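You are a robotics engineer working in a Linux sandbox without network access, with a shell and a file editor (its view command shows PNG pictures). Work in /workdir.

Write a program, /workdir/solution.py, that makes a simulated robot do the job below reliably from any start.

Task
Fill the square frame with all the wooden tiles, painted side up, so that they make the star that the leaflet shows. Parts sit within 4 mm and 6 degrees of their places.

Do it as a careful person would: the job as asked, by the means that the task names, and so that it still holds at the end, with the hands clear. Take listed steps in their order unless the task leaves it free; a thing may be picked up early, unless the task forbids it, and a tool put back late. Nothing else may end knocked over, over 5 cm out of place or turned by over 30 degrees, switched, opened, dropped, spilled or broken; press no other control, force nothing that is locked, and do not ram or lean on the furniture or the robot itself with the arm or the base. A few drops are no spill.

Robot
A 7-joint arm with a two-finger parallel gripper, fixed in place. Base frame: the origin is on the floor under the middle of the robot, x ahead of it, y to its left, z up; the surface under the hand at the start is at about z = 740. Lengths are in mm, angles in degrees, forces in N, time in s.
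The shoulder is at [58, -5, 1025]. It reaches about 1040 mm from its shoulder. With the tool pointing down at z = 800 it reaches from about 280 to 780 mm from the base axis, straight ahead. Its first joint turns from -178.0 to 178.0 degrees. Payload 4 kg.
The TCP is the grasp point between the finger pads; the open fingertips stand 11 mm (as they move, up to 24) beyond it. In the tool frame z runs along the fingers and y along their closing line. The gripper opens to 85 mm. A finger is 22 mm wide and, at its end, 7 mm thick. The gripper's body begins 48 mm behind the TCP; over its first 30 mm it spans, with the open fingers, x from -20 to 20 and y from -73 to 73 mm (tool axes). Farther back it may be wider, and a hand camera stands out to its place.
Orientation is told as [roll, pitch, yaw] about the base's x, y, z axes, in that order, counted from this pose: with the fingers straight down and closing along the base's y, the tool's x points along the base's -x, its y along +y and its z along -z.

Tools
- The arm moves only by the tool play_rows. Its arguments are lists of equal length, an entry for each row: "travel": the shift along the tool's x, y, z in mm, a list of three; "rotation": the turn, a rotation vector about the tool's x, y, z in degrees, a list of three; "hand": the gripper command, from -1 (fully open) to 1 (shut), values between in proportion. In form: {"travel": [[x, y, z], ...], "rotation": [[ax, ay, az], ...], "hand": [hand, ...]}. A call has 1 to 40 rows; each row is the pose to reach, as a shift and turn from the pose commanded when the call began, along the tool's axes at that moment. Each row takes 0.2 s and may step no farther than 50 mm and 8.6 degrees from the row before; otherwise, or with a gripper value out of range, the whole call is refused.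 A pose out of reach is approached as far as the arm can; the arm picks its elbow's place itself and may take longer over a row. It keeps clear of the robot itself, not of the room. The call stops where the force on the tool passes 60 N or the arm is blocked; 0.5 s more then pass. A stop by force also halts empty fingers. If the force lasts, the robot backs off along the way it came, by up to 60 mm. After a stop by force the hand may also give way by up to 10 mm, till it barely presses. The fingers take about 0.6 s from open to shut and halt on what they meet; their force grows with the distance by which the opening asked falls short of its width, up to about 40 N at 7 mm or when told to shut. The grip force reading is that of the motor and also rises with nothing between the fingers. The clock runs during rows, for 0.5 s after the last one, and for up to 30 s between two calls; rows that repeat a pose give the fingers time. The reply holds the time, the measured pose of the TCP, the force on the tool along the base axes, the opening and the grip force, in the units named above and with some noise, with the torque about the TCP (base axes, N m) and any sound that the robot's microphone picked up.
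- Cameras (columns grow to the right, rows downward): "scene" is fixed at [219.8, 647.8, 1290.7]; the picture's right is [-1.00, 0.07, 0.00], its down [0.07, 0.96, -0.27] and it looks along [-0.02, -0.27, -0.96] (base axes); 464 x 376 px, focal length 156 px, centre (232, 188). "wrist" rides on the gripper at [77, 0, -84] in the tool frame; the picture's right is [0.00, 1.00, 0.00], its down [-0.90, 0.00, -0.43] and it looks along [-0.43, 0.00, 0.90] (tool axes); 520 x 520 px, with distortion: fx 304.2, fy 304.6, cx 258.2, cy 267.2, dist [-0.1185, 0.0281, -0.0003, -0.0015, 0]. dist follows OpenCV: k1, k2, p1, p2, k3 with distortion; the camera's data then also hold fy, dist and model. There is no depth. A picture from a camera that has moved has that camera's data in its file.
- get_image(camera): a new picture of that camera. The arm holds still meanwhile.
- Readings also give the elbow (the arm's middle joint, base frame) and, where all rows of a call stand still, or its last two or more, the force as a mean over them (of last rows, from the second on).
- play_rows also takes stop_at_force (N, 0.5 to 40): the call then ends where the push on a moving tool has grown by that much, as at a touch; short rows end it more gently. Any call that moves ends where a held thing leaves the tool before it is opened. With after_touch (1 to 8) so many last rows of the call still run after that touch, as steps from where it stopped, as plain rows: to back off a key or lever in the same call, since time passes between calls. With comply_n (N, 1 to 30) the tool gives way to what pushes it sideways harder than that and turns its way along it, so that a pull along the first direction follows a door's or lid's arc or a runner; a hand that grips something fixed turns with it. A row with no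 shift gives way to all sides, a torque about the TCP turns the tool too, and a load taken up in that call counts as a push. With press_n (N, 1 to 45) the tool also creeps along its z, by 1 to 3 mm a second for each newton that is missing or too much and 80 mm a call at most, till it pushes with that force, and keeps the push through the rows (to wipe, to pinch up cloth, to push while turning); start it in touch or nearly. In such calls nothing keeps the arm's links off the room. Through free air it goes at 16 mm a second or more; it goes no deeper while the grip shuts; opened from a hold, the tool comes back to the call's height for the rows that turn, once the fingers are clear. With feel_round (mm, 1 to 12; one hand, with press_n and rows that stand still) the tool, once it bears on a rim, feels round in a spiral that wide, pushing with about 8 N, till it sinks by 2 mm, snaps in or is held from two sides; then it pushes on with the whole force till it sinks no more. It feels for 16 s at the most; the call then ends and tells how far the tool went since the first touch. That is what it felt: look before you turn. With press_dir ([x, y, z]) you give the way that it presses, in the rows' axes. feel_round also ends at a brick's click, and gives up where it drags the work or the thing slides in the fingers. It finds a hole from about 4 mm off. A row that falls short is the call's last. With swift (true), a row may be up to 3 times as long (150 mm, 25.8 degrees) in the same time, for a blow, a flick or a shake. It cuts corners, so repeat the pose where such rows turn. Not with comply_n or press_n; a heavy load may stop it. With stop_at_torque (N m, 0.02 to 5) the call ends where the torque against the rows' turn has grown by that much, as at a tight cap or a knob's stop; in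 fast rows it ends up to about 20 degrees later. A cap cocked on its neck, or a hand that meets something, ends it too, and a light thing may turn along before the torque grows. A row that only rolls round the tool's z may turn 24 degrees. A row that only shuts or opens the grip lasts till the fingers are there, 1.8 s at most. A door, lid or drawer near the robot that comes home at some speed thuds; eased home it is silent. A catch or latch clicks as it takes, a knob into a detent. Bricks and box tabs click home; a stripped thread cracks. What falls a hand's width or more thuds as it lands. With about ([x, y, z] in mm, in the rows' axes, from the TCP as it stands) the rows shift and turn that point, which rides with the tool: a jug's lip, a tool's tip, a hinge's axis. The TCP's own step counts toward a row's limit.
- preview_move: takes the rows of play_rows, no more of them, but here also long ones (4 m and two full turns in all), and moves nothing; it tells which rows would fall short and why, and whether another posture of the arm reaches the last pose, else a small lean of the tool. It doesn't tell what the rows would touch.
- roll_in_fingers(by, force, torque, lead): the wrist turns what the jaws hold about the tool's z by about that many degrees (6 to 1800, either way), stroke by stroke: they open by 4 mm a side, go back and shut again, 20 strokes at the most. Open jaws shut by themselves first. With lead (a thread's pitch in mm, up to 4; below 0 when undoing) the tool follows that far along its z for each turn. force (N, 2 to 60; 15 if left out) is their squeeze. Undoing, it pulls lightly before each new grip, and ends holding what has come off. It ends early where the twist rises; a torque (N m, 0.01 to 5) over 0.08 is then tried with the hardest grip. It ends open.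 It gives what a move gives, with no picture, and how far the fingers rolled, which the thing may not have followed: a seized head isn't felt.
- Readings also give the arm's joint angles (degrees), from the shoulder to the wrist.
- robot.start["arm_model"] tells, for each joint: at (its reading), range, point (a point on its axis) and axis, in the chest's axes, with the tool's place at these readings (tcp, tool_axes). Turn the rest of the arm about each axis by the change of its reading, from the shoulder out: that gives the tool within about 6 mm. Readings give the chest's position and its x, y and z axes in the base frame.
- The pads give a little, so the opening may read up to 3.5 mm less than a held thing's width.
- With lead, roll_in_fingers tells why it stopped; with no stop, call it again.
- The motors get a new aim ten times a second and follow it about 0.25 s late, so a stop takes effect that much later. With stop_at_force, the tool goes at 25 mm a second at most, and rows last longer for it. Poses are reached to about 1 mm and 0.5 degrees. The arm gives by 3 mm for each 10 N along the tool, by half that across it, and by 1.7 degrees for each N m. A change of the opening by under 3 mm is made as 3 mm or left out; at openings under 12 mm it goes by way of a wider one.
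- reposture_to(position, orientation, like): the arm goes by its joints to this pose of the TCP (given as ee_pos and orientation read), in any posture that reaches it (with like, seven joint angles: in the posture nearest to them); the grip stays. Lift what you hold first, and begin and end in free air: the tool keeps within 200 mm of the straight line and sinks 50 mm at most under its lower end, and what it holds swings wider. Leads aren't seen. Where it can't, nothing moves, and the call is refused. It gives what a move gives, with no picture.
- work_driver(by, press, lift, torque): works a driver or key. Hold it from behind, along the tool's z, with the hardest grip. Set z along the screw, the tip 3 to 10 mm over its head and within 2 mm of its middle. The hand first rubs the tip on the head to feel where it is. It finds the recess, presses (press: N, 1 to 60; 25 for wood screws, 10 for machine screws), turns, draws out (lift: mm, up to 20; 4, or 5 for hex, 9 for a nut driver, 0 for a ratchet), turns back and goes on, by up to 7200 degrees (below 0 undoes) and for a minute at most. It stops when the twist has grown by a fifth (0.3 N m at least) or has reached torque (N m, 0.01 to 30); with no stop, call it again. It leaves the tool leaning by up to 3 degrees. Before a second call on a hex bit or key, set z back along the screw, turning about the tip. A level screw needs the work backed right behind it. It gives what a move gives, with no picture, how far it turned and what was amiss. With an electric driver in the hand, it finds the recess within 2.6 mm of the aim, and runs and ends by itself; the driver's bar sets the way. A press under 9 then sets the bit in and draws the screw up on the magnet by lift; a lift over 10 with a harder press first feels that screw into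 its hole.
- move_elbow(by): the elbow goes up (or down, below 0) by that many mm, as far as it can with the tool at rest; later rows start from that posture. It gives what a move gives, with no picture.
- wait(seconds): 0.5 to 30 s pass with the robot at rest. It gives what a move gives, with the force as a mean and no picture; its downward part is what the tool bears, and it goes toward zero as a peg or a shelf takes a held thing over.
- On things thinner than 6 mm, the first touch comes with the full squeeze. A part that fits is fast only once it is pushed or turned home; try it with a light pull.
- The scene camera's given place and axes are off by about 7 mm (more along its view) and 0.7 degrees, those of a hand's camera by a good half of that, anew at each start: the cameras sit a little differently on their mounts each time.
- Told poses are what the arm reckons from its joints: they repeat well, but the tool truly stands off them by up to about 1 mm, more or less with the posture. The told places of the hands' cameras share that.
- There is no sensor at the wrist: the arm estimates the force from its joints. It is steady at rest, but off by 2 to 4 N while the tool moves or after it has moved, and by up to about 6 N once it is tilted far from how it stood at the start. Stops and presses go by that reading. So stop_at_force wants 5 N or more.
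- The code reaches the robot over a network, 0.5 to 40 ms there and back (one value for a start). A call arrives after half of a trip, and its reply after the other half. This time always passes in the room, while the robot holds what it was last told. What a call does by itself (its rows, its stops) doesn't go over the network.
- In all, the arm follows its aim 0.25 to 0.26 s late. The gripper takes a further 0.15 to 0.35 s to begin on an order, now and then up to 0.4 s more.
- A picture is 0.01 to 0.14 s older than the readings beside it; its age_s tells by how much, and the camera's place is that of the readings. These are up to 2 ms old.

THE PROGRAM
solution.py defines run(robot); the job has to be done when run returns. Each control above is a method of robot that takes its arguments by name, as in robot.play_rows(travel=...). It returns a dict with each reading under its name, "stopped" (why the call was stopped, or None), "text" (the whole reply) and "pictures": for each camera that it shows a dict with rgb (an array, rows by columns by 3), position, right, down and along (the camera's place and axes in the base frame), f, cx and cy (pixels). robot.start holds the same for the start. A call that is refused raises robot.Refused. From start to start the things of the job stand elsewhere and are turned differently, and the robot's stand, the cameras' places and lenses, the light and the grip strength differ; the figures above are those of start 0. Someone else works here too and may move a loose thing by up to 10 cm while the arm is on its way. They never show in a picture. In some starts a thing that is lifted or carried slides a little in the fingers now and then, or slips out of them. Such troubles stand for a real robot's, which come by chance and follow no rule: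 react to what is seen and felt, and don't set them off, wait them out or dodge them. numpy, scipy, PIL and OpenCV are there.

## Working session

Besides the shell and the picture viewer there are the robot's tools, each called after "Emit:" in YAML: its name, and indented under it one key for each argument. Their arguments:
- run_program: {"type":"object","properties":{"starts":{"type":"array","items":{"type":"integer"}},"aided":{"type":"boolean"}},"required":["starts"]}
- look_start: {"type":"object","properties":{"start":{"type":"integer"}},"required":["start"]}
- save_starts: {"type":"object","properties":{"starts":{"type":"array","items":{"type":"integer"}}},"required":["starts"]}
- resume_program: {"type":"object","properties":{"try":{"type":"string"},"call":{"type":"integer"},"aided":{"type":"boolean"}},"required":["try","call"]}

Start 0 reads:
t: 0.0
ee_pos: [539.4, 67.8, 1002.2]
orientation: [0.0, 0.0, 0.0]
contact_force: [0.0, 0.0, 0.0]
wrist_torque: [0.0, 0.0, 0.0]
grip_width: 85.1
grasp_force: 0.0
joint angles: [-22.7, 35.9, -54.5, 79.8, 29.1, 79.0, 148.0]
elbow: [280.0, -101.1, 1369.3]
chest position: [0.0, -0.1, 1024.9]
chest axes: [[1.0, 0.0, 0.0], [0.0, 1.0, 0.0], [0.0, 0.0, 1.0]]
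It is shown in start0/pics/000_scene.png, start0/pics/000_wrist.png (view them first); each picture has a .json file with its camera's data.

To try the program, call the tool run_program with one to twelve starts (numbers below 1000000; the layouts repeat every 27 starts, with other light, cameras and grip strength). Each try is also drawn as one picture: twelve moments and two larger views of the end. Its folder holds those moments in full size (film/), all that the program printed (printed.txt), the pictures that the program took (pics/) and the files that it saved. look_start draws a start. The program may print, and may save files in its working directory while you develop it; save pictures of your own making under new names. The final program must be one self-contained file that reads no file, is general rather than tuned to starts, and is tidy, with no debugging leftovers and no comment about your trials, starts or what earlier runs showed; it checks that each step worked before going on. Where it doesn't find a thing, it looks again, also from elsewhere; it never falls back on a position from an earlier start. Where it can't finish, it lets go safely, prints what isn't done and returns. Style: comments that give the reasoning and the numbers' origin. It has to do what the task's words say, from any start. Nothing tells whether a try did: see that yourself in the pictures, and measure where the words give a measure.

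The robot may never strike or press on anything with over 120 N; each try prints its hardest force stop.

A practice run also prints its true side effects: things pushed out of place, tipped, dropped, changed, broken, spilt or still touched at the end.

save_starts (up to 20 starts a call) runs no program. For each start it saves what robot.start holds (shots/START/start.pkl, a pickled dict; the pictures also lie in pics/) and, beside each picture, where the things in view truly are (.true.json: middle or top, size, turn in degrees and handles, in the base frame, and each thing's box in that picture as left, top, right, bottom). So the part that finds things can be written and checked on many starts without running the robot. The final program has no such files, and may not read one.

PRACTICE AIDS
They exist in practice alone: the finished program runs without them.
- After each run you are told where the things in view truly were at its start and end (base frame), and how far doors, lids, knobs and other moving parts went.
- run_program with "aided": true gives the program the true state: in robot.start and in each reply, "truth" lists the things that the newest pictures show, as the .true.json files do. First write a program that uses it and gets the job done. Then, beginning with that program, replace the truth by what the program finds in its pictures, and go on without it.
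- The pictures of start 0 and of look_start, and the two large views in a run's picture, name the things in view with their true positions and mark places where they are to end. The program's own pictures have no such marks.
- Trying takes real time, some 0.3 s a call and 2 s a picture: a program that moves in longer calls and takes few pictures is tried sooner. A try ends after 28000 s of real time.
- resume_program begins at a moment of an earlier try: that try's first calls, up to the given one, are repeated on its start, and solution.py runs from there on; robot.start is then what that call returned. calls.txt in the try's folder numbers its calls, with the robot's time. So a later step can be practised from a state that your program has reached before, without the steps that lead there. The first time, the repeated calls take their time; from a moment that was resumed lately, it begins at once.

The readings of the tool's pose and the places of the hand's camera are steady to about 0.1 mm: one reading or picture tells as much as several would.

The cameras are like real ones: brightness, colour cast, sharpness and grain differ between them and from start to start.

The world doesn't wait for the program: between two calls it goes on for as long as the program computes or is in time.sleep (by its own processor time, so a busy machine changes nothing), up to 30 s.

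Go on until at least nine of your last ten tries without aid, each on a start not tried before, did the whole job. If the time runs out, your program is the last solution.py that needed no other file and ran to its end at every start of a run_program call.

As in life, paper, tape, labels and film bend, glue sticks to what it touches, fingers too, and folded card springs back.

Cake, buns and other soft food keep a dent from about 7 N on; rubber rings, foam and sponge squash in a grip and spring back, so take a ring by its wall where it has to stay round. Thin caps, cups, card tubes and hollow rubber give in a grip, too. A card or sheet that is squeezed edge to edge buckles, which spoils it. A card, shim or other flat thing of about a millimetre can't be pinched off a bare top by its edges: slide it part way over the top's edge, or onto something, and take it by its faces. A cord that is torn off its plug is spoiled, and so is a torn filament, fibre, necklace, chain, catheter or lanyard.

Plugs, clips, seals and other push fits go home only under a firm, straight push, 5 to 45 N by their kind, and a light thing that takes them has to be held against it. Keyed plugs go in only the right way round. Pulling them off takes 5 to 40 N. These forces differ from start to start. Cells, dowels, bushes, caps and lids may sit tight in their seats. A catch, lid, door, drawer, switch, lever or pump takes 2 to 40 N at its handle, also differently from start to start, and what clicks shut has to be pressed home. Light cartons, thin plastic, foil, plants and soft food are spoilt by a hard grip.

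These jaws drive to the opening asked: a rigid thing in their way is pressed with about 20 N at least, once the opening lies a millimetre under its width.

```bash
cd /workdir; ls -laR . | head -50; cat start0/pics/*.json; nproc; free -g; python3 -c "import cv2, scipy, numpy; print(cv2.__version__, scipy.__version__, numpy.__version__)"
```

```text
.:
total 16
drwxr-xr-x  4 agent agent 4096 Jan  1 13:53 .
drwxr-xr-x 22 root  root  4096 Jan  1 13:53 ..
drwxr-xr-x  2 agent agent 4096 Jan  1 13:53 pics
drwxr-xr-x  3 agent agent 4096 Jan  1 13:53 start0

./pics:
total 8
drwxr-xr-x 2 agent agent 4096 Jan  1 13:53 .
drwxr-xr-x 4 agent agent 4096 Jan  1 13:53 ..

./start0:
total 12
drwxr-xr-x 3 agent agent 4096 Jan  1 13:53 .
drwxr-xr-x 4 agent agent 4096 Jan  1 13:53 ..
drwxr-xr-x 2 agent agent 4096 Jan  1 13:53 pics

./start0/pics:
total 628
drwxr-xr-x 2 agent agent   4096 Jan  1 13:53 .
drwxr-xr-x 3 agent agent   4096 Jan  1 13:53 ..
-rw-r--r-- 1 agent agent    194 Jan  1  1970 000_scene.json
-rw-r--r-- 1 agent agent 268763 Jan  1  1970 000_scene.png
-rw-r--r-- 1 agent agent    271 Jan  1  1970 000_wrist.json
-rw-r--r-- 1 agent agent 355078 Jan  1  1970 000_wrist.png
{"position": [219.8, 647.8, 1290.7], "right": [-0.9974, 0.0727, 0.0], "down": [0.0699, 0.9595, -0.2729], "along": [-0.0198, -0.2722, -0.962], "f": 155.5, "cx": 232.0, "cy": 188.0, "age_s": 0.11}{"position": [462.7, 67.7, 1086.9], "right": [0.0007, 1.0, 0.001], "down": [0.9027, -0.0011, 0.4303], "along": [0.4303, 0.0006, -0.9027], "f": 304.2, "cx": 258.2, "cy": 267.2, "fy": 304.6, "dist": [-0.1185, 0.0281, -0.0003, -0.0015, 0], "model": "radial", "age_s": 0.093}2
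               total        used        free      shared  buff/cache   available
Mem:               3           0           3           0           0           3
Swap:              0           0           0
4.12.0 1.16.1 2.3.5
```

View /workdir/start0/pics/000_scene.png

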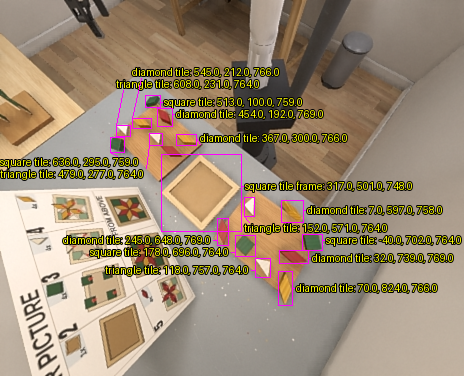

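View /workdir/start0/pics/000_wrist.png

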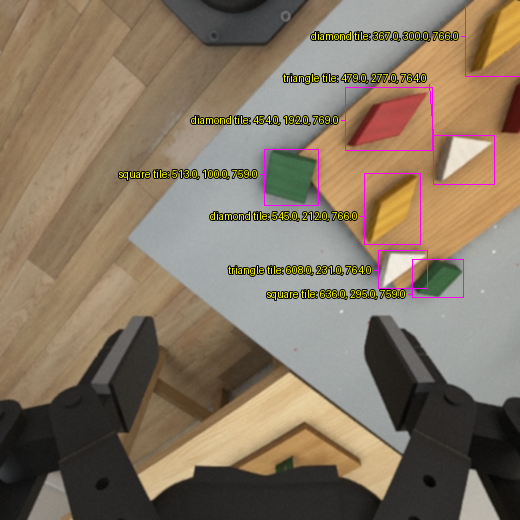

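Emit:
save_starts:
  starts: [0,1,2,3,4,5,6,7,8,9,10,11,12,13,14,15,16,17,18,19]

```text
shots/0: start.pkl, pics/000_scene.true.json, pics/000_wrist.true.json
shots/1: start.pkl, pics/000_scene.true.json, pics/000_wrist.true.json
shots/2: start.pkl, pics/000_scene.true.json, pics/000_wrist.true.json
shots/3: start.pkl, pics/000_scene.true.json, pics/000_wrist.true.json
shots/4: start.pkl, pics/000_scene.true.json, pics/000_wrist.true.json
shots/5: start.pkl, pics/000_scene.true.json, pics/000_wrist.true.json
shots/6: start.pkl, pics/000_scene.true.json, pics/000_wrist.true.json
shots/7: start.pkl, pics/000_scene.true.json, pics/000_wrist.true.json
shots/8: start.pkl, pics/000_scene.true.json, pics/000_wrist.true.json
shots/9: start.pkl, pics/000_scene.true.json, pics/000_wrist.true.json
shots/10: start.pkl, pics/000_scene.true.json, pics/000_wrist.true.json
shots/11: start.pkl, pics/000_scene.true.json, pics/000_wrist.true.json
shots/12: start.pkl, pics/000_scene.true.json, pics/000_wrist.true.json
shots/13: start.pkl, pics/000_scene.true.json, pics/000_wrist.true.json
shots/14: start.pkl, pics/000_scene.true.json, pics/000_wrist.true.json
shots/15: start.pkl, pics/000_scene.true.json, pics/000_wrist.true.json
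shots/16: start.pkl, pics/000_scene.true.json, pics/000_wrist.true.json
shots/17: start.pkl, pics/000_scene.true.json, pics/000_wrist.true.json
shots/18: start.pkl, pics/000_scene.true.json, pics/000_wrist.true.json
shots/19: start.pkl, pics/000_scene.true.json, pics/000_wrist.true.json
```

Emit:
look_start:
  start: 1

```text
t: 0.0
ee_pos: [454.1, 84.7, 1041.2]
orientation: [0.0, 0.0, 0.0]
contact_force: [0.0, 0.0, 0.0]
wrist_torque: [0.0, 0.0, 0.0]
grip_width: 85.2
grasp_force: 0.1
joint angles: [-29.7, 24.0, -60.8, 90.2, 21.2, 78.4, 146.7]
elbow: [199.9, -90.0, 1412.0]
chest position: [-0.0, 0.1, 1024.7]
chest axes: [[1.0, 0.0, 0.0], [0.0, 1.0, 0.0], [0.0, 0.0, 1.0]]
pictures: runs/002_start1/pics/000_scene.png, runs/002_start1/pics/000_wrist.png
```

```bash
cd /workdir; cat shots/0/pics/000_scene.true.json; echo; python3 -c "
import pickle
d=pickle.load(open('shots/0/start.pkl','rb'))
for k,v in d.items():
    if k=='pictures':
        for c,p in v.items(): print(c,{a:(b if a!='rgb' else b.shape) for a,b in p.items()})
    else: print(k,v)
"; ls shots/0/pics
```

```text
{"time_s": 0.0, "things": [{"name": "square tile frame", "centre": [317.0, 501.0, 748.0], "size": [204.0, 204.0, 16.0], "yaw": -45.0, "tilt": 0, "foot_top_z": [740.0, 755.0], "box": [161, 154, 241, 231]}, {"name": "square tile", "centre": [-40.0, 702.0, 764.0], "size": [46.0, 46.0, 16.0], "yaw": 2.0, "tilt": 0, "foot_top_z": [756.0, 772.0], "box": [302, 234, 322, 250]}, {"name": "square tile", "centre": [178.0, 696.0, 764.0], "size": [46.0, 46.0, 16.0], "yaw": 45.0, "tilt": 0, "foot_top_z": [756.0, 772.0], "box": [235, 235, 255, 256]}, {"name": "square tile", "centre": [513.0, 100.0, 759.0], "size": [46.0, 46.0, 16.0], "yaw": -103.0, "tilt": 22, "foot_top_z": [739.0, 779.0], "box": [145, 95, 160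, 107]}, {"name": "square tile", "centre": [636.0, 295.0, 759.0], "size": [46.0, 46.0, 16.0], "yaw": -24.0, "tilt": 23, "foot_top_z": [739.0, 778.0], "box": [110, 137, 124, 152]}, {"name": "triangle tile", "centre": [152.0, 571.0, 764.0], "size": [33.0, 65.0, 16.0], "yaw": 172.0, "tilt": 0, "foot_top_z": [756.0, 772.0], "box": [244, 197, 254, 216]}, {"name": "triangle tile", "centre": [118.0, 757.0, 764.0], "size": [33.0, 65.0, 16.0], "yaw": 30.0, "tilt": 0, "foot_top_z": [756.0, 772.0], "box": [255, 258, 270, 277]}, {"name": "triangle tile", "centre": [479.0, 277.0, 764.0], "size": [33.0, 65.0, 16.0], "yaw": 41.0, "tilt": 0, "foot_top_z": [756.0, 772.0], "box": [149, 133, 162, 145]}, {"name": "triangle tile", "centre": [608.0, 231.0, 764.0], "size": [33.0, 65.0, 16.0], "yaw": 43.0, "tilt": 0, "foot_top_z": [756.0, 772.0], "box": [116, 125, 130, 136]}, {"name": "diamond tile", "centre": [7.0, 597.0, 758.0], "size": [79.0, 33.0, 21.0], "yaw": -77.0, "tilt": 43, "foot_top_z": [723.0, 793.0], "box": [281, 200, 303, 222]}, {"name": "diamond tile", "centre": [70.0, 824.0, 766.0], "size": [79.0, 33.0, 21.0], "yaw": 56.0, "tilt": 0, "foot_top_z": [756.0, 777.0], "box": [278, 271, 292, 305]}, {"name": "diamond tile", "centre": [367.0, 300.0, 766.0], "size": [79.0, 33.0, 21.0], "yaw": -51.0, "tilt": 0, "foot_top_z": [756.0, 777.0], "box": [176, 134, 196, 145]}, {"name": "diamond tile", "centre": [545.0, 212.0, 766.0], "size": [79.0, 33.0, 21.0], "yaw": -51.0, "tilt": 0, "foot_top_z": [756.0, 777.0], "box": [132, 118, 151, 128]}, {"name": "diamond tile", "centre": [32.0, 739.0, 769.0], "size": [79.0, 33.0, 27.0], "yaw": -46.0, "tilt": 0, "foot_top_z": [756.0, 783.0], "box": [279, 250, 308, 263]}, {"name": "diamond tile", "centre": [245.0, 648.0, 769.0], "size": [79.0, 33.0, 27.0],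 "yaw": 69.0, "tilt": 0, "foot_top_z": [756.0, 783.0], "box": [217, 218, 228, 245]}, {"name": "diamond tile", "centre": [454.0, 192.0, 769.0], "size": [79.0, 33.0, 27.0], "yaw": -75.0, "tilt": 0, "foot_top_z": [756.0, 783.0], "box": [157, 108, 172, 126]}]}
stopped None
text t: 0.0
ee_pos: [539.4, 67.8, 1002.2]
orientation: [0.0, 0.0, 0.0]
contact_force: [0.0, 0.0, 0.0]
wrist_torque: [0.0, 0.0, 0.0]
grip_width: 85.1
grasp_force: 0.0
joint angles: [-22.7, 35.9, -54.5, 79.8, 29.1, 79.0, 148.0]
elbow: [280.0, -101.1, 1369.3]
chest position: [0.0, -0.1, 1024.9]
chest axes: [[1.0, 0.0, 0.0], [0.0, 1.0, 0.0], [0.0, 0.0, 1.0]]
t 0.0
ee_pos [539.4, 67.8, 1002.2]
orientation [0.0, 0.0, 0.0]
contact_force [0.0, 0.0, 0.0]
wrist_torque [0.0, 0.0, 0.0]
grip_width 85.1
grasp_force 0.0
joint angles [-22.7, 35.9, -54.5, 79.8, 29.1, 79.0, 148.0]
elbow [280.0, -101.1, 1369.3]
chest position [0.0, -0.1, 1024.9]
chest axes [[1.0, 0.0, 0.0], [0.0, 1.0, 0.0], [0.0, 0.0, 1.0]]
scene {'position': array([ 219.8,  647.8, 1290.7]), 'right': array([-0.9974,  0.0727,  0.    ]), 'down': array([ 0.0699,  0.9595, -0.2729]), 'along': array([-0.0198, -0.2722, -0.962 ]), 'f': 155.5, 'cx': 232.0, 'cy': 188.0, 'age_s': 0.11, 'rgb': (376, 464, 3)}
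wrist {'position': array([ 462.7,   67.7, 1086.9]), 'right': array([7.e-04, 1.e+00, 1.e-03]), 'down': array([ 0.9027, -0.0011,  0.4303]), 'along': array([ 4.303e-01,  6.000e-04, -9.027e-01]), 'f': 304.2, 'cx': 258.2, 'cy': 267.2, 'fy': 304.6, 'dist': array([-0.1185,  0.0281, -0.0003, -0.0015,  0.    ]), 'model': 'radial', 'age_s': 0.093, 'rgb': (520, 520, 3)}
arm_model {'at': [-22.75, 35.86, -54.5, 79.82, 29.06, 78.95, 148.04], 'range': [[-175.0, 175.0], [-126.0, 126.0], [-175.0, 175.0], [2.0, 145.0], [-175.0, 175.0], [-117.0, 117.0], [-175.0, 175.0]], 'point': [[60.0, 0.0, -128.4], [57.9, -5.0, 0.0], [169.1, -58.5, 170.5], [280.3, -101.1, 344.1], [451.4, 12.3, 307.2], [539.5, 67.5, 286.9], [539.4, 67.7, 119.4]], 'axis': [[0.0, 0.0, 1.0], [0.3867, 0.9222, 0.0], [-0.5402, 0.2265, -0.8105], [-0.384, 0.7906, 0.4769], [-0.8325, -0.5199, 0.1916], [-0.5296, 0.8482, 0.0002], [0.0001, -0.0001, 1.0]], 'slides': [False, False, False, False, False, False, False], 'tcp': [539.3, 67.7, -22.6], 'tool_axes': [[-1.0, -0.0004, 0.0001], [-0.0004, 1.0, 0.0001], [-0.0001, 0.0001, -1.0]]}
000_scene.json
000_scene.png
000_scene.true.json
000_wrist.json
000_wrist.png
000_wrist.true.json
```

Emit:
save_starts:
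  starts: [20,21,22,23,24,25,26,27,28,29,30,31]

```text
shots/20: start.pkl, pics/000_scene.true.json, pics/000_wrist.true.json
shots/21: start.pkl, pics/000_scene.true.json, pics/000_wrist.true.json
shots/22: start.pkl, pics/000_scene.true.json, pics/000_wrist.true.json
shots/23: start.pkl, pics/000_scene.true.json, pics/000_wrist.true.json
shots/24: start.pkl, pics/000_scene.true.json, pics/000_wrist.true.json
shots/25: start.pkl, pics/000_scene.true.json, pics/000_wrist.true.json
shots/26: start.pkl, pics/000_scene.true.json, pics/000_wrist.true.json
shots/27: start.pkl, pics/000_scene.true.json, pics/000_wrist.true.json
shots/28: start.pkl, pics/000_scene.true.json, pics/000_wrist.true.json
shots/29: start.pkl, pics/000_scene.true.json, pics/000_wrist.true.json
shots/30: start.pkl, pics/000_scene.true.json, pics/000_wrist.true.json
shots/31: start.pkl, pics/000_scene.true.json, pics/000_wrist.true.json
```

View /workdir/runs/002_start1/pics/000_scene.png

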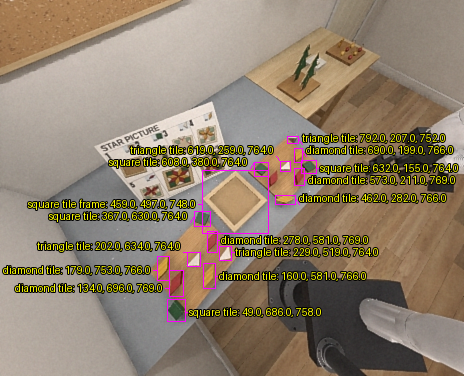

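```bash
cd /workdir; mkdir -p my; cat > my/mont.py <<'E'
import pickle,cv2,numpy as np,sys
ims=[]
for s in range(27):
    d=pickle.load(open(f'shots/{s}/start.pkl','rb'))
    im=d['pictures']['scene']['rgb'][:,:,::-1].copy()
    cv2.putText(im,str(s),(5,25),0,0.8,(0,255,255),2)
    ims.append(im)
    p=d['pictures']['scene']
    print(s,im.shape,d['ee_pos'],p['position'],p['f'],p['along'],d['pictures']['wrist']['rgb'].shape,d['pictures']['wrist']['f'], d['arm_model']['point'][1])
for k in range(3):
    rows=[np.hstack([cv2.resize(i,(464,376)) for i in ims[k*9+r*3:k*9+r*3+3]]) for r in range(3)]
    cv2.imwrite(f'my/mont{k}.png',np.vstack(rows))
E
python3 my/mont.py
```

```text
0 (376, 464, 3) [539.4, 67.8, 1002.2] [ 219.8  647.8 1290.7] 155.5 [-0.0198 -0.2722 -0.962 ] (520, 520, 3) 304.2 [57.9, -5.0, 0.0]
1 (376, 464, 3) [454.1, 84.7, 1041.2] [ 223.1  500.1 1450. ] 167.2 [ 0.3872  0.0132 -0.9219] (520, 520, 3) 304.2 [57.3, -4.7, 0.0]
2 (376, 464, 3) [541.9, -41.6, 985.7] [  53.3  500.7 1291.1] 155.5 [ 0.4102  0.0757 -0.9089] (520, 520, 3) 304.2 [61.8, -5.0, 0.0]
3 (376, 464, 3) [60.5, 371.2, 1086.3] [ 400.   647.9 1450.6] 197.9 [-0.0064 -0.2613 -0.9652] (520, 520, 3) 304.2 [65.4, -0.1, 0.0]
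4 (376, 464, 3) [264.5, 376.6, 1070.5] [ 400.4 -643.6 1453.5] 206.1 [ 0.054   0.7843 -0.618 ] (520, 520, 3) 304.2 [64.6, -2.8, 0.0]
5 (376, 464, 3) [-65.7, 455.3, 1001.2] [ 396.9  647.1 1450.6] 182.5 [-0.3759 -0.3648 -0.8518] (520, 520, 3) 304.2 [65.4, 0.4, 0.0]
6 (376, 464, 3) [228.8, 399.0, 1041.9] [ 399.6  647.8 1290.7] 155.5 [-0.0404 -0.2664 -0.963 ] (520, 520, 3) 304.2 [64.9, -2.2, 0.0]
7 (376, 464, 3) [482.0, 250.8, 1015.6] [  55.6  650.1 1292.6] 160.4 [ 0.6863  0.0183 -0.7271] (520, 520, 3) 304.2 [61.4, -5.2, 0.0]
8 (376, 464, 3) [436.0, 123.6, 1049.9] [  51.4  497.  1451.1] 159.3 [ 0.1803 -0.3663 -0.9128] (520, 520, 3) 304.2 [57.8, -4.9, 0.0]
9 (376, 464, 3) [417.8, 288.7, 1086.9] [  53.2  500.8 1451.1] 184.0 [ 0.3958  0.0956 -0.9133] (520, 520, 3) 304.2 [63.2, -4.3, 0.0]
10 (376, 464, 3) [246.0, 388.7, 1001.9] [ 400.7  647.9 1450.7] 181.2 [ 0.0845 -0.2564 -0.9629] (520, 520, 3) 304.2 [64.9, -2.3, 0.0]
11 (376, 464, 3) [173.5, 388.4, 1006.6] [ 398.1  497.7 1289.9] 178.5 [-0.2343 -0.2846 -0.9296] (520, 520, 3) 304.2 [65.2, -1.5, 0.0]
12 (376, 464, 3) [222.6, 402.3, 1077.3] [ 399.5  647.3 1450.9] 174.2 [-0.0642 -0.3338 -0.9405] (520, 520, 3) 304.2 [64.9, -2.2, 0.0]
13 (376, 464, 3) [-36.2, 458.1, 1046.7] [ 218.6  648.  1290.7] 155.5 [-0.1715 -0.2428 -0.9548] (520, 520, 3) 304.2 [65.4, 0.4, 0.0]
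14 (376, 464, 3) [520.7, 155.8, 1007.2] [ 218.1  645.6 1451.9] 159.3 [-0.2261 -0.5365 -0.813 ] (520, 520, 3) 304.2 [59.5, -5.4, 0.0]
15 (376, 464, 3) [171.9, 404.2, 997.7] [ 397.   498.3 1290.1] 199.7 [-0.3612 -0.2086 -0.9089] (520, 520, 3) 304.2 [65.1, -1.7, 0.0]
16 (376, 464, 3) [438.0, 185.3, 1030.0] [  51.3  646.8 1451.1] 175.8 [ 0.1566 -0.3878 -0.9084] (520, 520, 3) 304.2 [59.8, -5.4, 0.0]
17 (376, 464, 3) [457.7, 99.2, 1024.4] [  53.2  498.8 1450.1] 186.4 [ 0.39   -0.1539 -0.9079] (520, 520, 3) 304.2 [57.4, -4.7, 0.0]
18 (376, 464, 3) [426.4, 171.9, 1063.3] [ 219.4  647.  1291. ] 155.5 [-0.0684 -0.3634 -0.9291] (520, 520, 3) 304.2 [60.0, -5.4, 0.0]
19 (376, 464, 3) [136.1, 439.7, 989.1] [ 399.4  647.5 1289.7] 175.2 [-0.0695 -0.3003 -0.9513] (520, 520, 3) 304.2 [65.2, -1.3, 0.0]
20 (376, 464, 3) [283.9, 309.2, 1086.3] [ 221.2  499.4 1450.5] 165.2 [ 0.1523 -0.071  -0.9858] (520, 520, 3) 304.2 [64.3, -3.3, 0.0]
21 (376, 464, 3) [447.7, 103.3, 1074.7] [ 223.5  497.3 1451.7] 208.5 [ 0.4335 -0.3303 -0.8384] (520, 520, 3) 304.2 [57.3, -4.7, 0.0]
22 (376, 464, 3) [349.2, 272.0, 1042.4] [  54.4  649.7 1290.6] 167.2 [ 0.5374 -0.0383 -0.8424] (520, 520, 3) 304.2 [63.2, -4.3, 0.0]
23 (376, 464, 3) [342.2, 307.2, 1027.6] [ 399.2  498.  1290.7] 165.5 [-0.0912 -0.2463 -0.9649] (520, 520, 3) 304.2 [63.8, -3.8, 0.0]
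24 (376, 464, 3) [459.8, 116.4, 1027.1] [  53.3  502.2 1451.4] 155.5 [ 0.3984  0.2745 -0.8751] (520, 520, 3) 304.2 [57.7, -4.9, 0.0]
25 (376, 464, 3) [146.2, 435.8, 1077.6] [ 398.2  647.  1450.1] 220.9 [-0.2148 -0.3733 -0.9025] (520, 520, 3) 304.2 [65.3, -0.9, 0.0]
26 (376, 464, 3) [170.1, 462.0, 1018.0] [ 397.8  499.3 1290.7] 155.5 [-0.2714 -0.0818 -0.959 ] (520, 520, 3) 304.2 [65.2, -1.2, 0.0]
```

View /workdir/my/mont0.png

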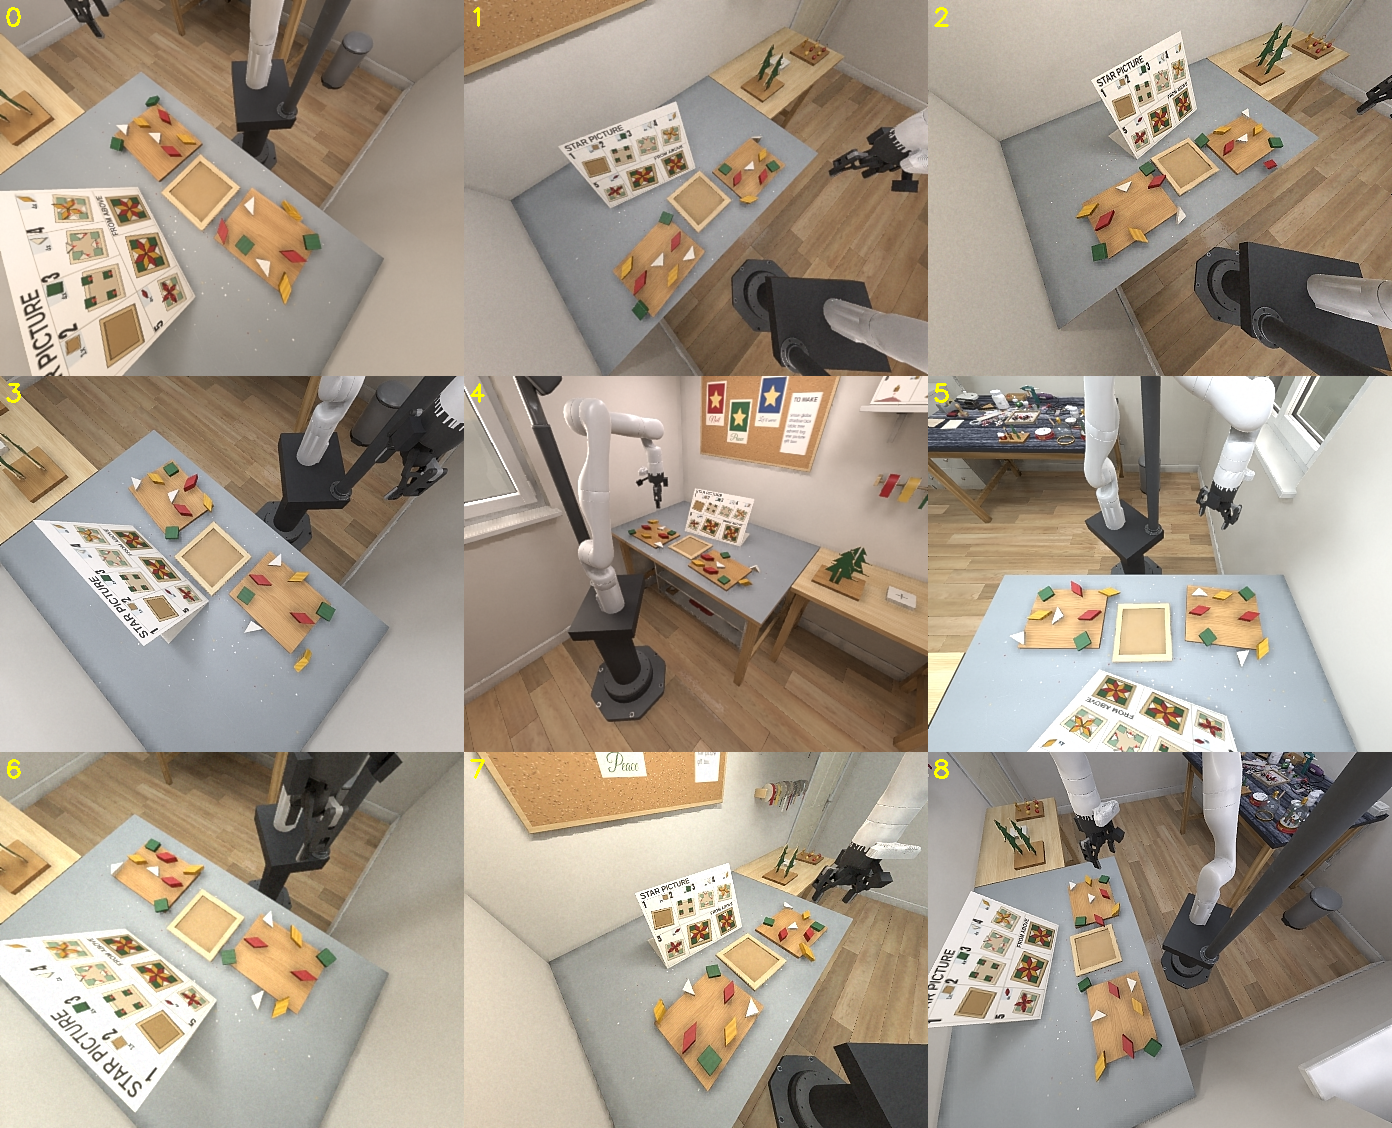

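View /workdir/my/mont1.png

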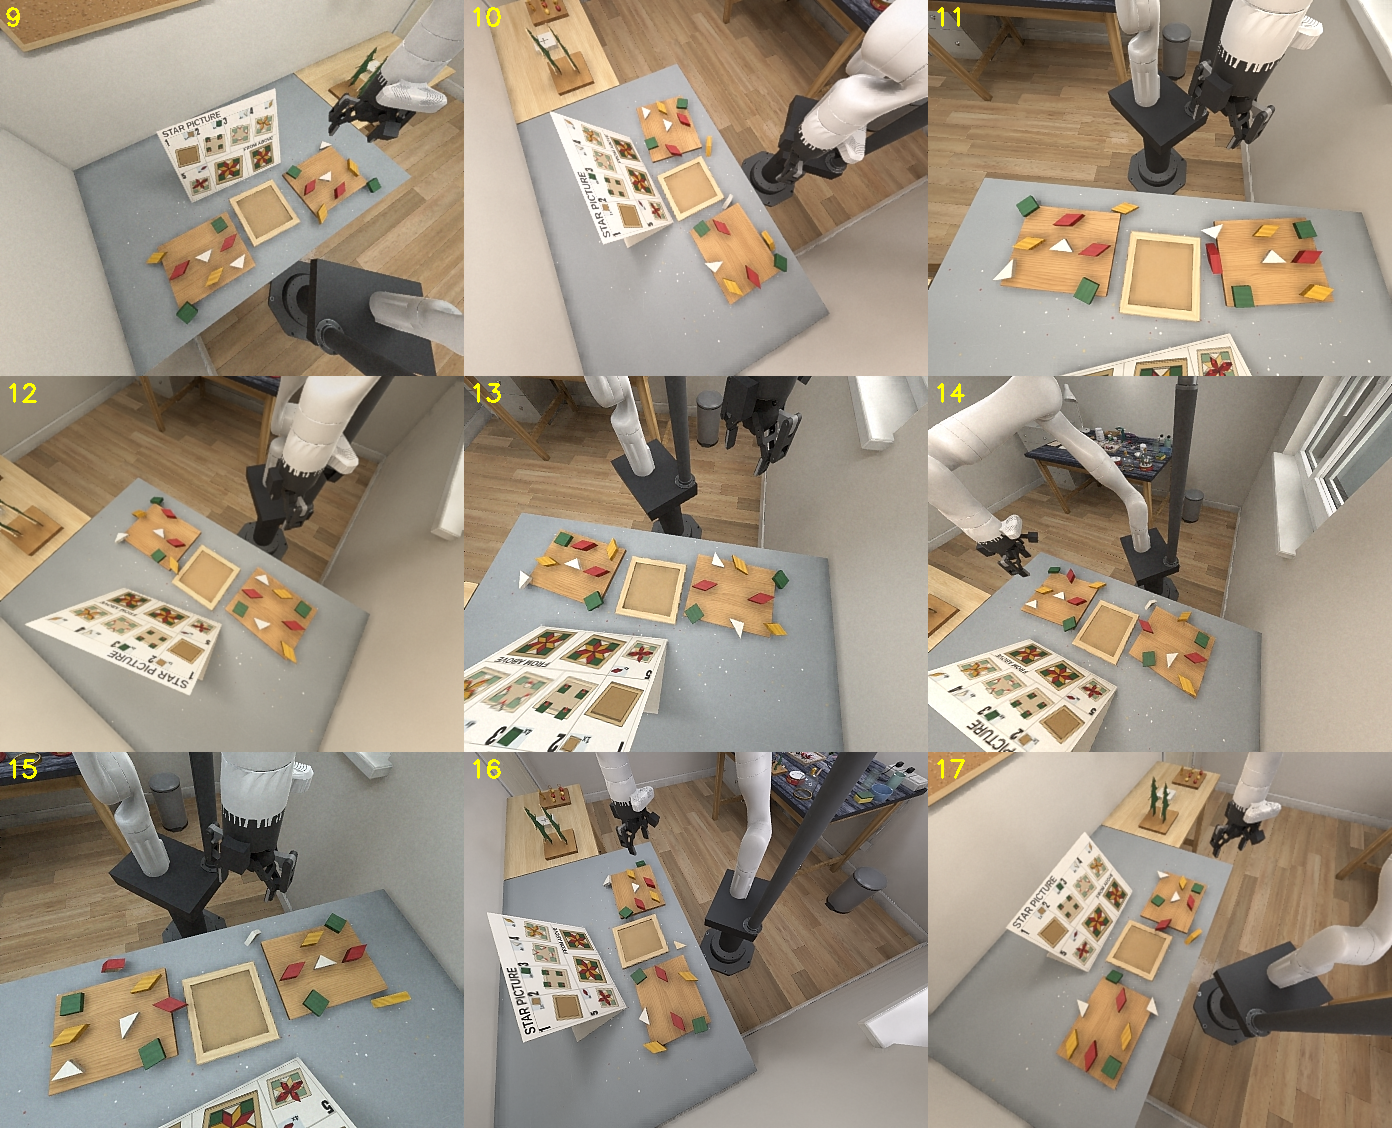

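View /workdir/my/mont2.png

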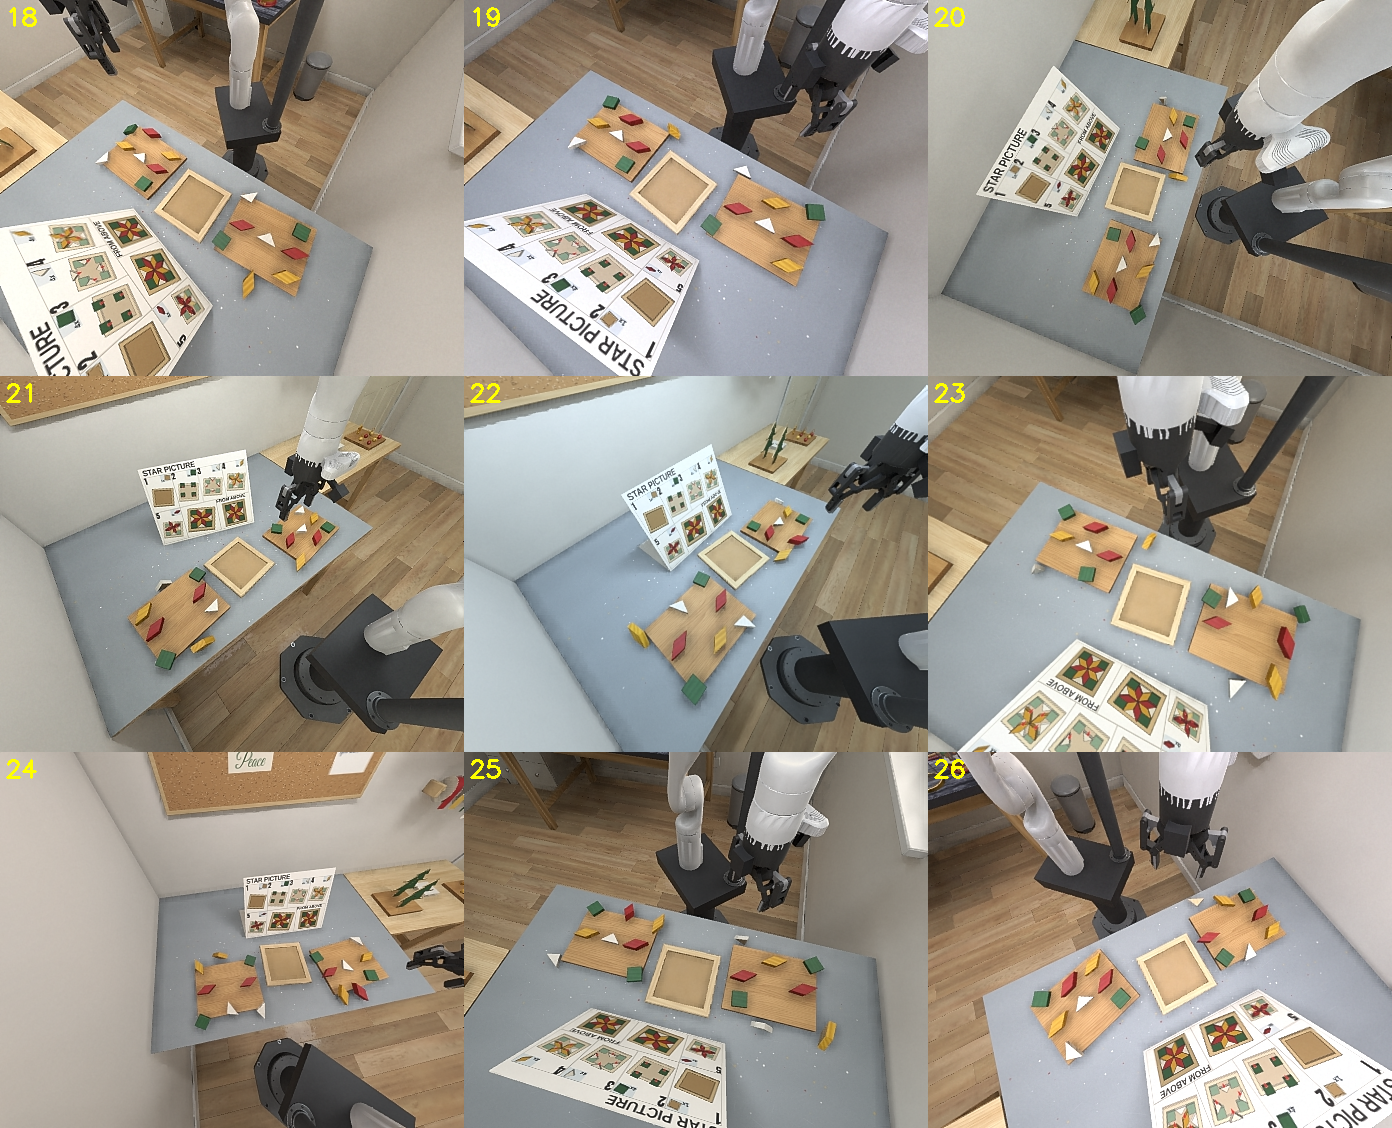

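```bash
cd /workdir; cat > my/stat.py <<'E'
import json,numpy as np
for s in range(32):
    T={}
    for c in ('scene','wrist'):
        for t in json.load(open(f'shots/{s}/pics/000_{c}.true.json'))['things']:
            T[(t['name'],tuple(t['centre']))]=t
    T=list(T.values())
    fr=[t for t in T if 'frame' in t['name']][0]
    tl=[t for t in T if 'frame' not in t['name']]
    r=[np.hypot(t['centre'][0]-60,t['centre'][1]) for t in tl]
    print(s,len(tl),'frame',fr['centre'],fr['size'],fr['yaw'],'r %.0f %.0f'%(min(r),max(r)),[(t['name'][:3],t['size'][2],t['centre'][2],t['tilt'],int(np.hypot(t['centre'][0]-60,t['centre'][1]))) for t in tl if t['tilt']>0 or t['foot_top_z'][0]<750], set(t['name'] for t in T)-{'square tile frame','square tile','triangle tile','diamond tile'})
E
python3 my/stat.py
```

```text
0 15 frame [317.0, 501.0, 748.0] [204.0, 204.0, 16.0] -45.0 r 429 824 [('squ', 16.0, 759.0, 22, 463), ('squ', 16.0, 759.0, 23, 647), ('dia', 21.0, 758.0, 43, 599)] set()
1 15 frame [459.0, 497.0, 748.0] [204.0, 204.0, 16.0] -44.0 r 491 762 [('squ', 16.0, 758.0, 31, 686), ('tri', 16.0, 752.0, 90, 760)] set()
2 15 frame [423.0, 465.0, 748.0] [204.0, 204.0, 16.0] -45.0 r 442 778 [('squ', 16.0, 759.0, 25, 689), ('squ', 16.0, 759.0, 34, 640), ('tri', 16.0, 753.0, 39, 472), ('dia', 27.0, 756.0, 90, 442)] set()
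3 15 frame [463.0, 441.0, 748.0] [204.0, 204.0, 16.0] -46.0 r 480 802 [('tri', 16.0, 748.0, 0, 737), ('dia', 21.0, 756.0, 90, 802)] set()
4 15 frame [423.0, 465.0, 748.0] [204.0, 204.0, 16.0] -45.0 r 475 798 [('tri', 16.0, 764.0, 31, 504), ('tri', 16.0, 756.0, 90, 742), ('dia', 21.0, 756.0, 90, 635)] set()
5 15 frame [325.0, 504.0, 748.0] [204.0, 204.0, 16.0] -45.0 r 401 844 [('tri', 16.0, 748.0, 0, 810), ('dia', 21.0, 764.0, 21, 400)] set()
6 15 frame [458.0, 430.0, 748.0] [204.0, 204.0, 16.0] -45.0 r 469 772 [('tri', 16.0, 751.0, 21, 757), ('dia', 21.0, 763.0, 19, 772)] set()
7 15 frame [456.0, 434.0, 748.0] [204.0, 204.0, 16.0] -51.0 r 465 788 [('dia', 21.0, 762.0, 24, 787), ('dia', 21.0, 765.0, 23, 464)] set()
8 15 frame [434.0, 373.0, 748.0] [204.0, 204.0, 16.0] -44.0 r 422 731 [('squ', 16.0, 761.0, 27, 603), ('squ', 16.0, 757.0, 27, 615)] set()
9 15 frame [291.0, 431.0, 748.0] [204.0, 204.0, 16.0] -50.0 r 340 765 [('squ', 16.0, 759.0, 25, 631), ('squ', 16.0, 756.0, 24, 438), ('tri', 16.0, 748.0, 0, 642), ('dia', 21.0, 764.0, 21, 765)] set()
10 15 frame [494.0, 465.0, 748.0] [204.0, 204.0, 16.0] -45.0 r 497 779 [('squ', 16.0, 762.0, 28, 632), ('tri', 16.0, 756.0, 90, 545), ('dia', 21.0, 756.0, 90, 579), ('dia', 21.0, 756.0, 90, 497)] set()
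11 15 frame [423.0, 536.0, 748.0] [204.0, 204.0, 16.0] -45.0 r 469 827 [('tri', 16.0, 761.0, 25, 580), ('dia', 21.0, 750.0, 0, 468), ('dia', 27.0, 756.0, 90, 639)] set()
12 15 frame [458.0, 430.0, 748.0] [204.0, 204.0, 16.0] -45.0 r 522 778 [('squ', 16.0, 757.0, 28, 576), ('dia', 21.0, 766.0, 1, 636), ('dia', 21.0, 763.0, 22, 663)] set()
13 15 frame [301.0, 496.0, 748.0] [204.0, 204.0, 16.0] -45.0 r 412 829 [('squ', 16.0, 759.0, 22, 738), ('dia', 21.0, 764.0, 22, 829)] set()
14 15 frame [352.0, 395.0, 748.0] [204.0, 204.0, 16.0] -45.0 r 340 698 [('squ', 16.0, 762.0, 30, 484), ('tri', 16.0, 756.0, 90, 372), ('dia', 21.0, 762.0, 20, 482)] set()
15 15 frame [352.0, 465.0, 748.0] [204.0, 204.0, 16.0] -45.0 r 376 823 [('tri', 16.0, 756.0, 90, 437), ('dia', 21.0, 756.0, 90, 823), ('dia', 27.0, 756.0, 90, 376)] set()
16 15 frame [387.0, 430.0, 748.0] [204.0, 204.0, 16.0] -45.0 r 422 768 [('squ', 16.0, 756.0, 24, 548), ('tri', 16.0, 748.0, 180, 425), ('tri', 16.0, 761.0, 25, 665)] set()
17 15 frame [352.0, 465.0, 748.0] [204.0, 204.0, 16.0] -45.0 r 357 775 [('squ', 16.0, 758.0, 30, 629), ('dia', 21.0, 756.0, 90, 357)] set()
18 15 frame [330.0, 470.0, 748.0] [204.0, 204.0, 16.0] 47.0 r 429 769 [('squ', 16.0, 760.0, 24, 512), ('dia', 21.0, 759.0, 13, 768)] set()
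19 15 frame [437.0, 469.0, 748.0] [204.0, 204.0, 16.0] -50.0 r 426 762 [('tri', 16.0, 748.0, 0, 473), ('dia', 21.0, 758.0, 40, 426)] set()
20 15 frame [358.0, 538.0, 748.0] [204.0, 204.0, 16.0] -42.0 r 448 818 [('squ', 16.0, 761.0, 26, 727), ('tri', 16.0, 752.0, 90, 669), ('dia', 21.0, 756.0, 90, 448)] set()
21 15 frame [562.0, 188.0, 748.0] [204.0, 204.0, 16.0] -81.0 r 356 786 [('tri', 16.0, 756.0, 90, 768), ('dia', 21.0, 756.0, 90, 576), ('dia', 21.0, 764.0, 22, 356)] set()
22 15 frame [431.0, 475.0, 748.0] [204.0, 204.0, 16.0] 37.0 r 454 822 [('tri', 16.0, 760.0, 25, 719), ('dia', 21.0, 758.0, 59, 822), ('dia', 21.0, 761.0, 17, 454)] set()
23 15 frame [428.0, 465.0, 748.0] [204.0, 204.0, 16.0] -128.0 r 406 789 [('squ', 16.0, 758.0, 30, 657), ('tri', 16.0, 748.0, 0, 788), ('tri', 16.0, 752.0, 90, 728), ('dia', 21.0, 764.0, 20, 562), ('dia', 21.0, 756.0, 90, 405)] set()
24 15 frame [401.0, 447.0, 748.0] [204.0, 204.0, 16.0] -140.0 r 388 767 [('squ', 16.0, 761.0, 27, 611), ('tri', 16.0, 761.0, 25, 447), ('dia', 21.0, 756.0, 90, 746), ('dia', 21.0, 764.0, 21, 387), ('dia', 27.0, 765.0, 18, 416)] set()
25 15 frame [324.0, 441.0, 748.0] [204.0, 204.0, 16.0] -43.0 r 338 796 [('tri', 16.0, 752.0, 90, 426), ('tri', 16.0, 756.0, 90, 697), ('tri', 16.0, 748.0, 0, 629), ('dia', 21.0, 756.0, 90, 796), ('dia', 27.0, 767.0, 22, 347)] set()
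26 15 frame [352.0, 536.0, 748.0] [204.0, 204.0, 16.0] -45.0 r 443 824 [('tri', 16.0, 748.0, 180, 541)] set()
27 15 frame [317.0, 501.0, 748.0] [204.0, 204.0, 16.0] -45.0 r 429 824 [('squ', 16.0, 759.0, 22, 463), ('squ', 16.0, 759.0, 23, 647), ('dia', 21.0, 758.0, 43, 599)] set()
28 15 frame [459.0, 497.0, 748.0] [204.0, 204.0, 16.0] -44.0 r 491 762 [('squ', 16.0, 758.0, 31, 686), ('tri', 16.0, 752.0, 90, 760)] set()
29 15 frame [423.0, 465.0, 748.0] [204.0, 204.0, 16.0] -45.0 r 442 778 [('squ', 16.0, 759.0, 25, 689), ('squ', 16.0, 759.0, 34, 640), ('tri', 16.0, 753.0, 39, 472), ('dia', 27.0, 756.0, 90, 442)] set()
30 15 frame [463.0, 441.0, 748.0] [204.0, 204.0, 16.0] -46.0 r 480 802 [('tri', 16.0, 748.0, 0, 737), ('dia', 21.0, 756.0, 90, 802)] set()
31 15 frame [423.0, 465.0, 748.0] [204.0, 204.0, 16.0] -45.0 r 475 798 [('tri', 16.0, 764.0, 31, 504), ('tri', 16.0, 756.0, 90, 742), ('dia', 21.0, 756.0, 90, 635)] set()
```

```bash
cd /workdir; cat > solution.py <<'E'
import numpy as np, pickle, time
from scipy.spatial.transform import Rotation as Rot
R0=np.diag([-1.,1,-1])
def ori(o): return Rot.from_euler('xyz',o,degrees=True).as_matrix()@R0
class Arm:
    def __init__(s,robot):
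        s.r=robot; s.last=robot.start; s.p=np.array(s.last['ee_pos']); s.R=ori(s.last['orientation']); s.hand=-1; s.log=[]
    def go(s,p,R,step=30,astep=6,**kw):
        p=np.array(p,float)
        d=s.R.T@(p-s.p); rv=Rot.from_matrix(s.R.T@R).as_rotvec(degrees=True)
        n=int(max(1,np.ceil(np.linalg.norm(d)/step),np.ceil(np.linalg.norm(rv)/astep)))
        k=list(np.arange(1,n+1)/n)+[1]
        s.last=s.r.play_rows(travel=[list(d*a) for a in k],rotation=[list(rv*a) for a in k],hand=[s.hand]*len(k),**kw)
        s.p,s.R=p,R
        print('go',p.round(1),'->',s.last['ee_pos'],s.last['orientation'],s.last['joint angles'],s.last['stopped'],list(s.last['pictures']),s.last['t'])
    def pic(s,name,cam='wrist'):
        r=s.r.get_image(camera=cam)
        s.log.append((name,r)); return r
def run(robot):
    a=Arm(robot)
    print(robot.start.keys()); print(dir(robot))
    tr=robot.start['truth']
    print(len(tr)); print(tr if not isinstance(tr,list) else tr[:2])
    things=tr if isinstance(tr,list) else tr['things']
    fr=[t for t in things if 'frame' in t['name']][0]
    c=np.array(fr['centre']); yaw=45
    a.go([c[0],c[1],1000],ori([0,0,yaw])); print(a.last['text']); r=a.pic('high'); print(r.keys()); print(r['text']); print(r.get('truth'))
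    a.go([c[0]+30,c[1]+30,900],ori([0,-35,yaw])); a.pic('leaf')
    a.go([c[0],c[1],860],ori([0,0,yaw])); a.pic('mid')
    a.go([c[0],c[1],800],ori([0,0,yaw])); a.pic('low')
    a.go([c[0]+50,c[1]+50,830],ori([0,25,yaw])); a.pic('vert')
    a.go([c[0],c[1],860],ori([0,0,yaw]))
    for h in (-0.5,0,0.2,0.5,1):
        a.hand=h; a.go(a.p,a.R); r=robot.wait(seconds=1); print(h,r['grip_width'],r['grasp_force']); a.pic('hand%g'%h)
    pv=robot.preview_move(travel=[[0,0,0],[0,0,0],[0,500,0]],rotation=[[0,0,-90],[0,0,-170],[0,0,-170]],hand=[1,1,1]); print(pv)
    pv=robot.preview_move(travel=[[0,0,0],[0,0,0],[0,0,0]],rotation=[[0,0,90],[0,0,170],[0,0,260]],hand=[1,1,1]); print(pv)
    a.hand=-1
    for sgn in (1,-1):
        q=c+sgn*np.array([-1,1,0])*190
        a.go([q[0],q[1],900],ori([0,0,yaw])); a.pic('board')
    pickle.dump(a.log,open('log.pkl','wb'))
E
```

```text
(no output)
```

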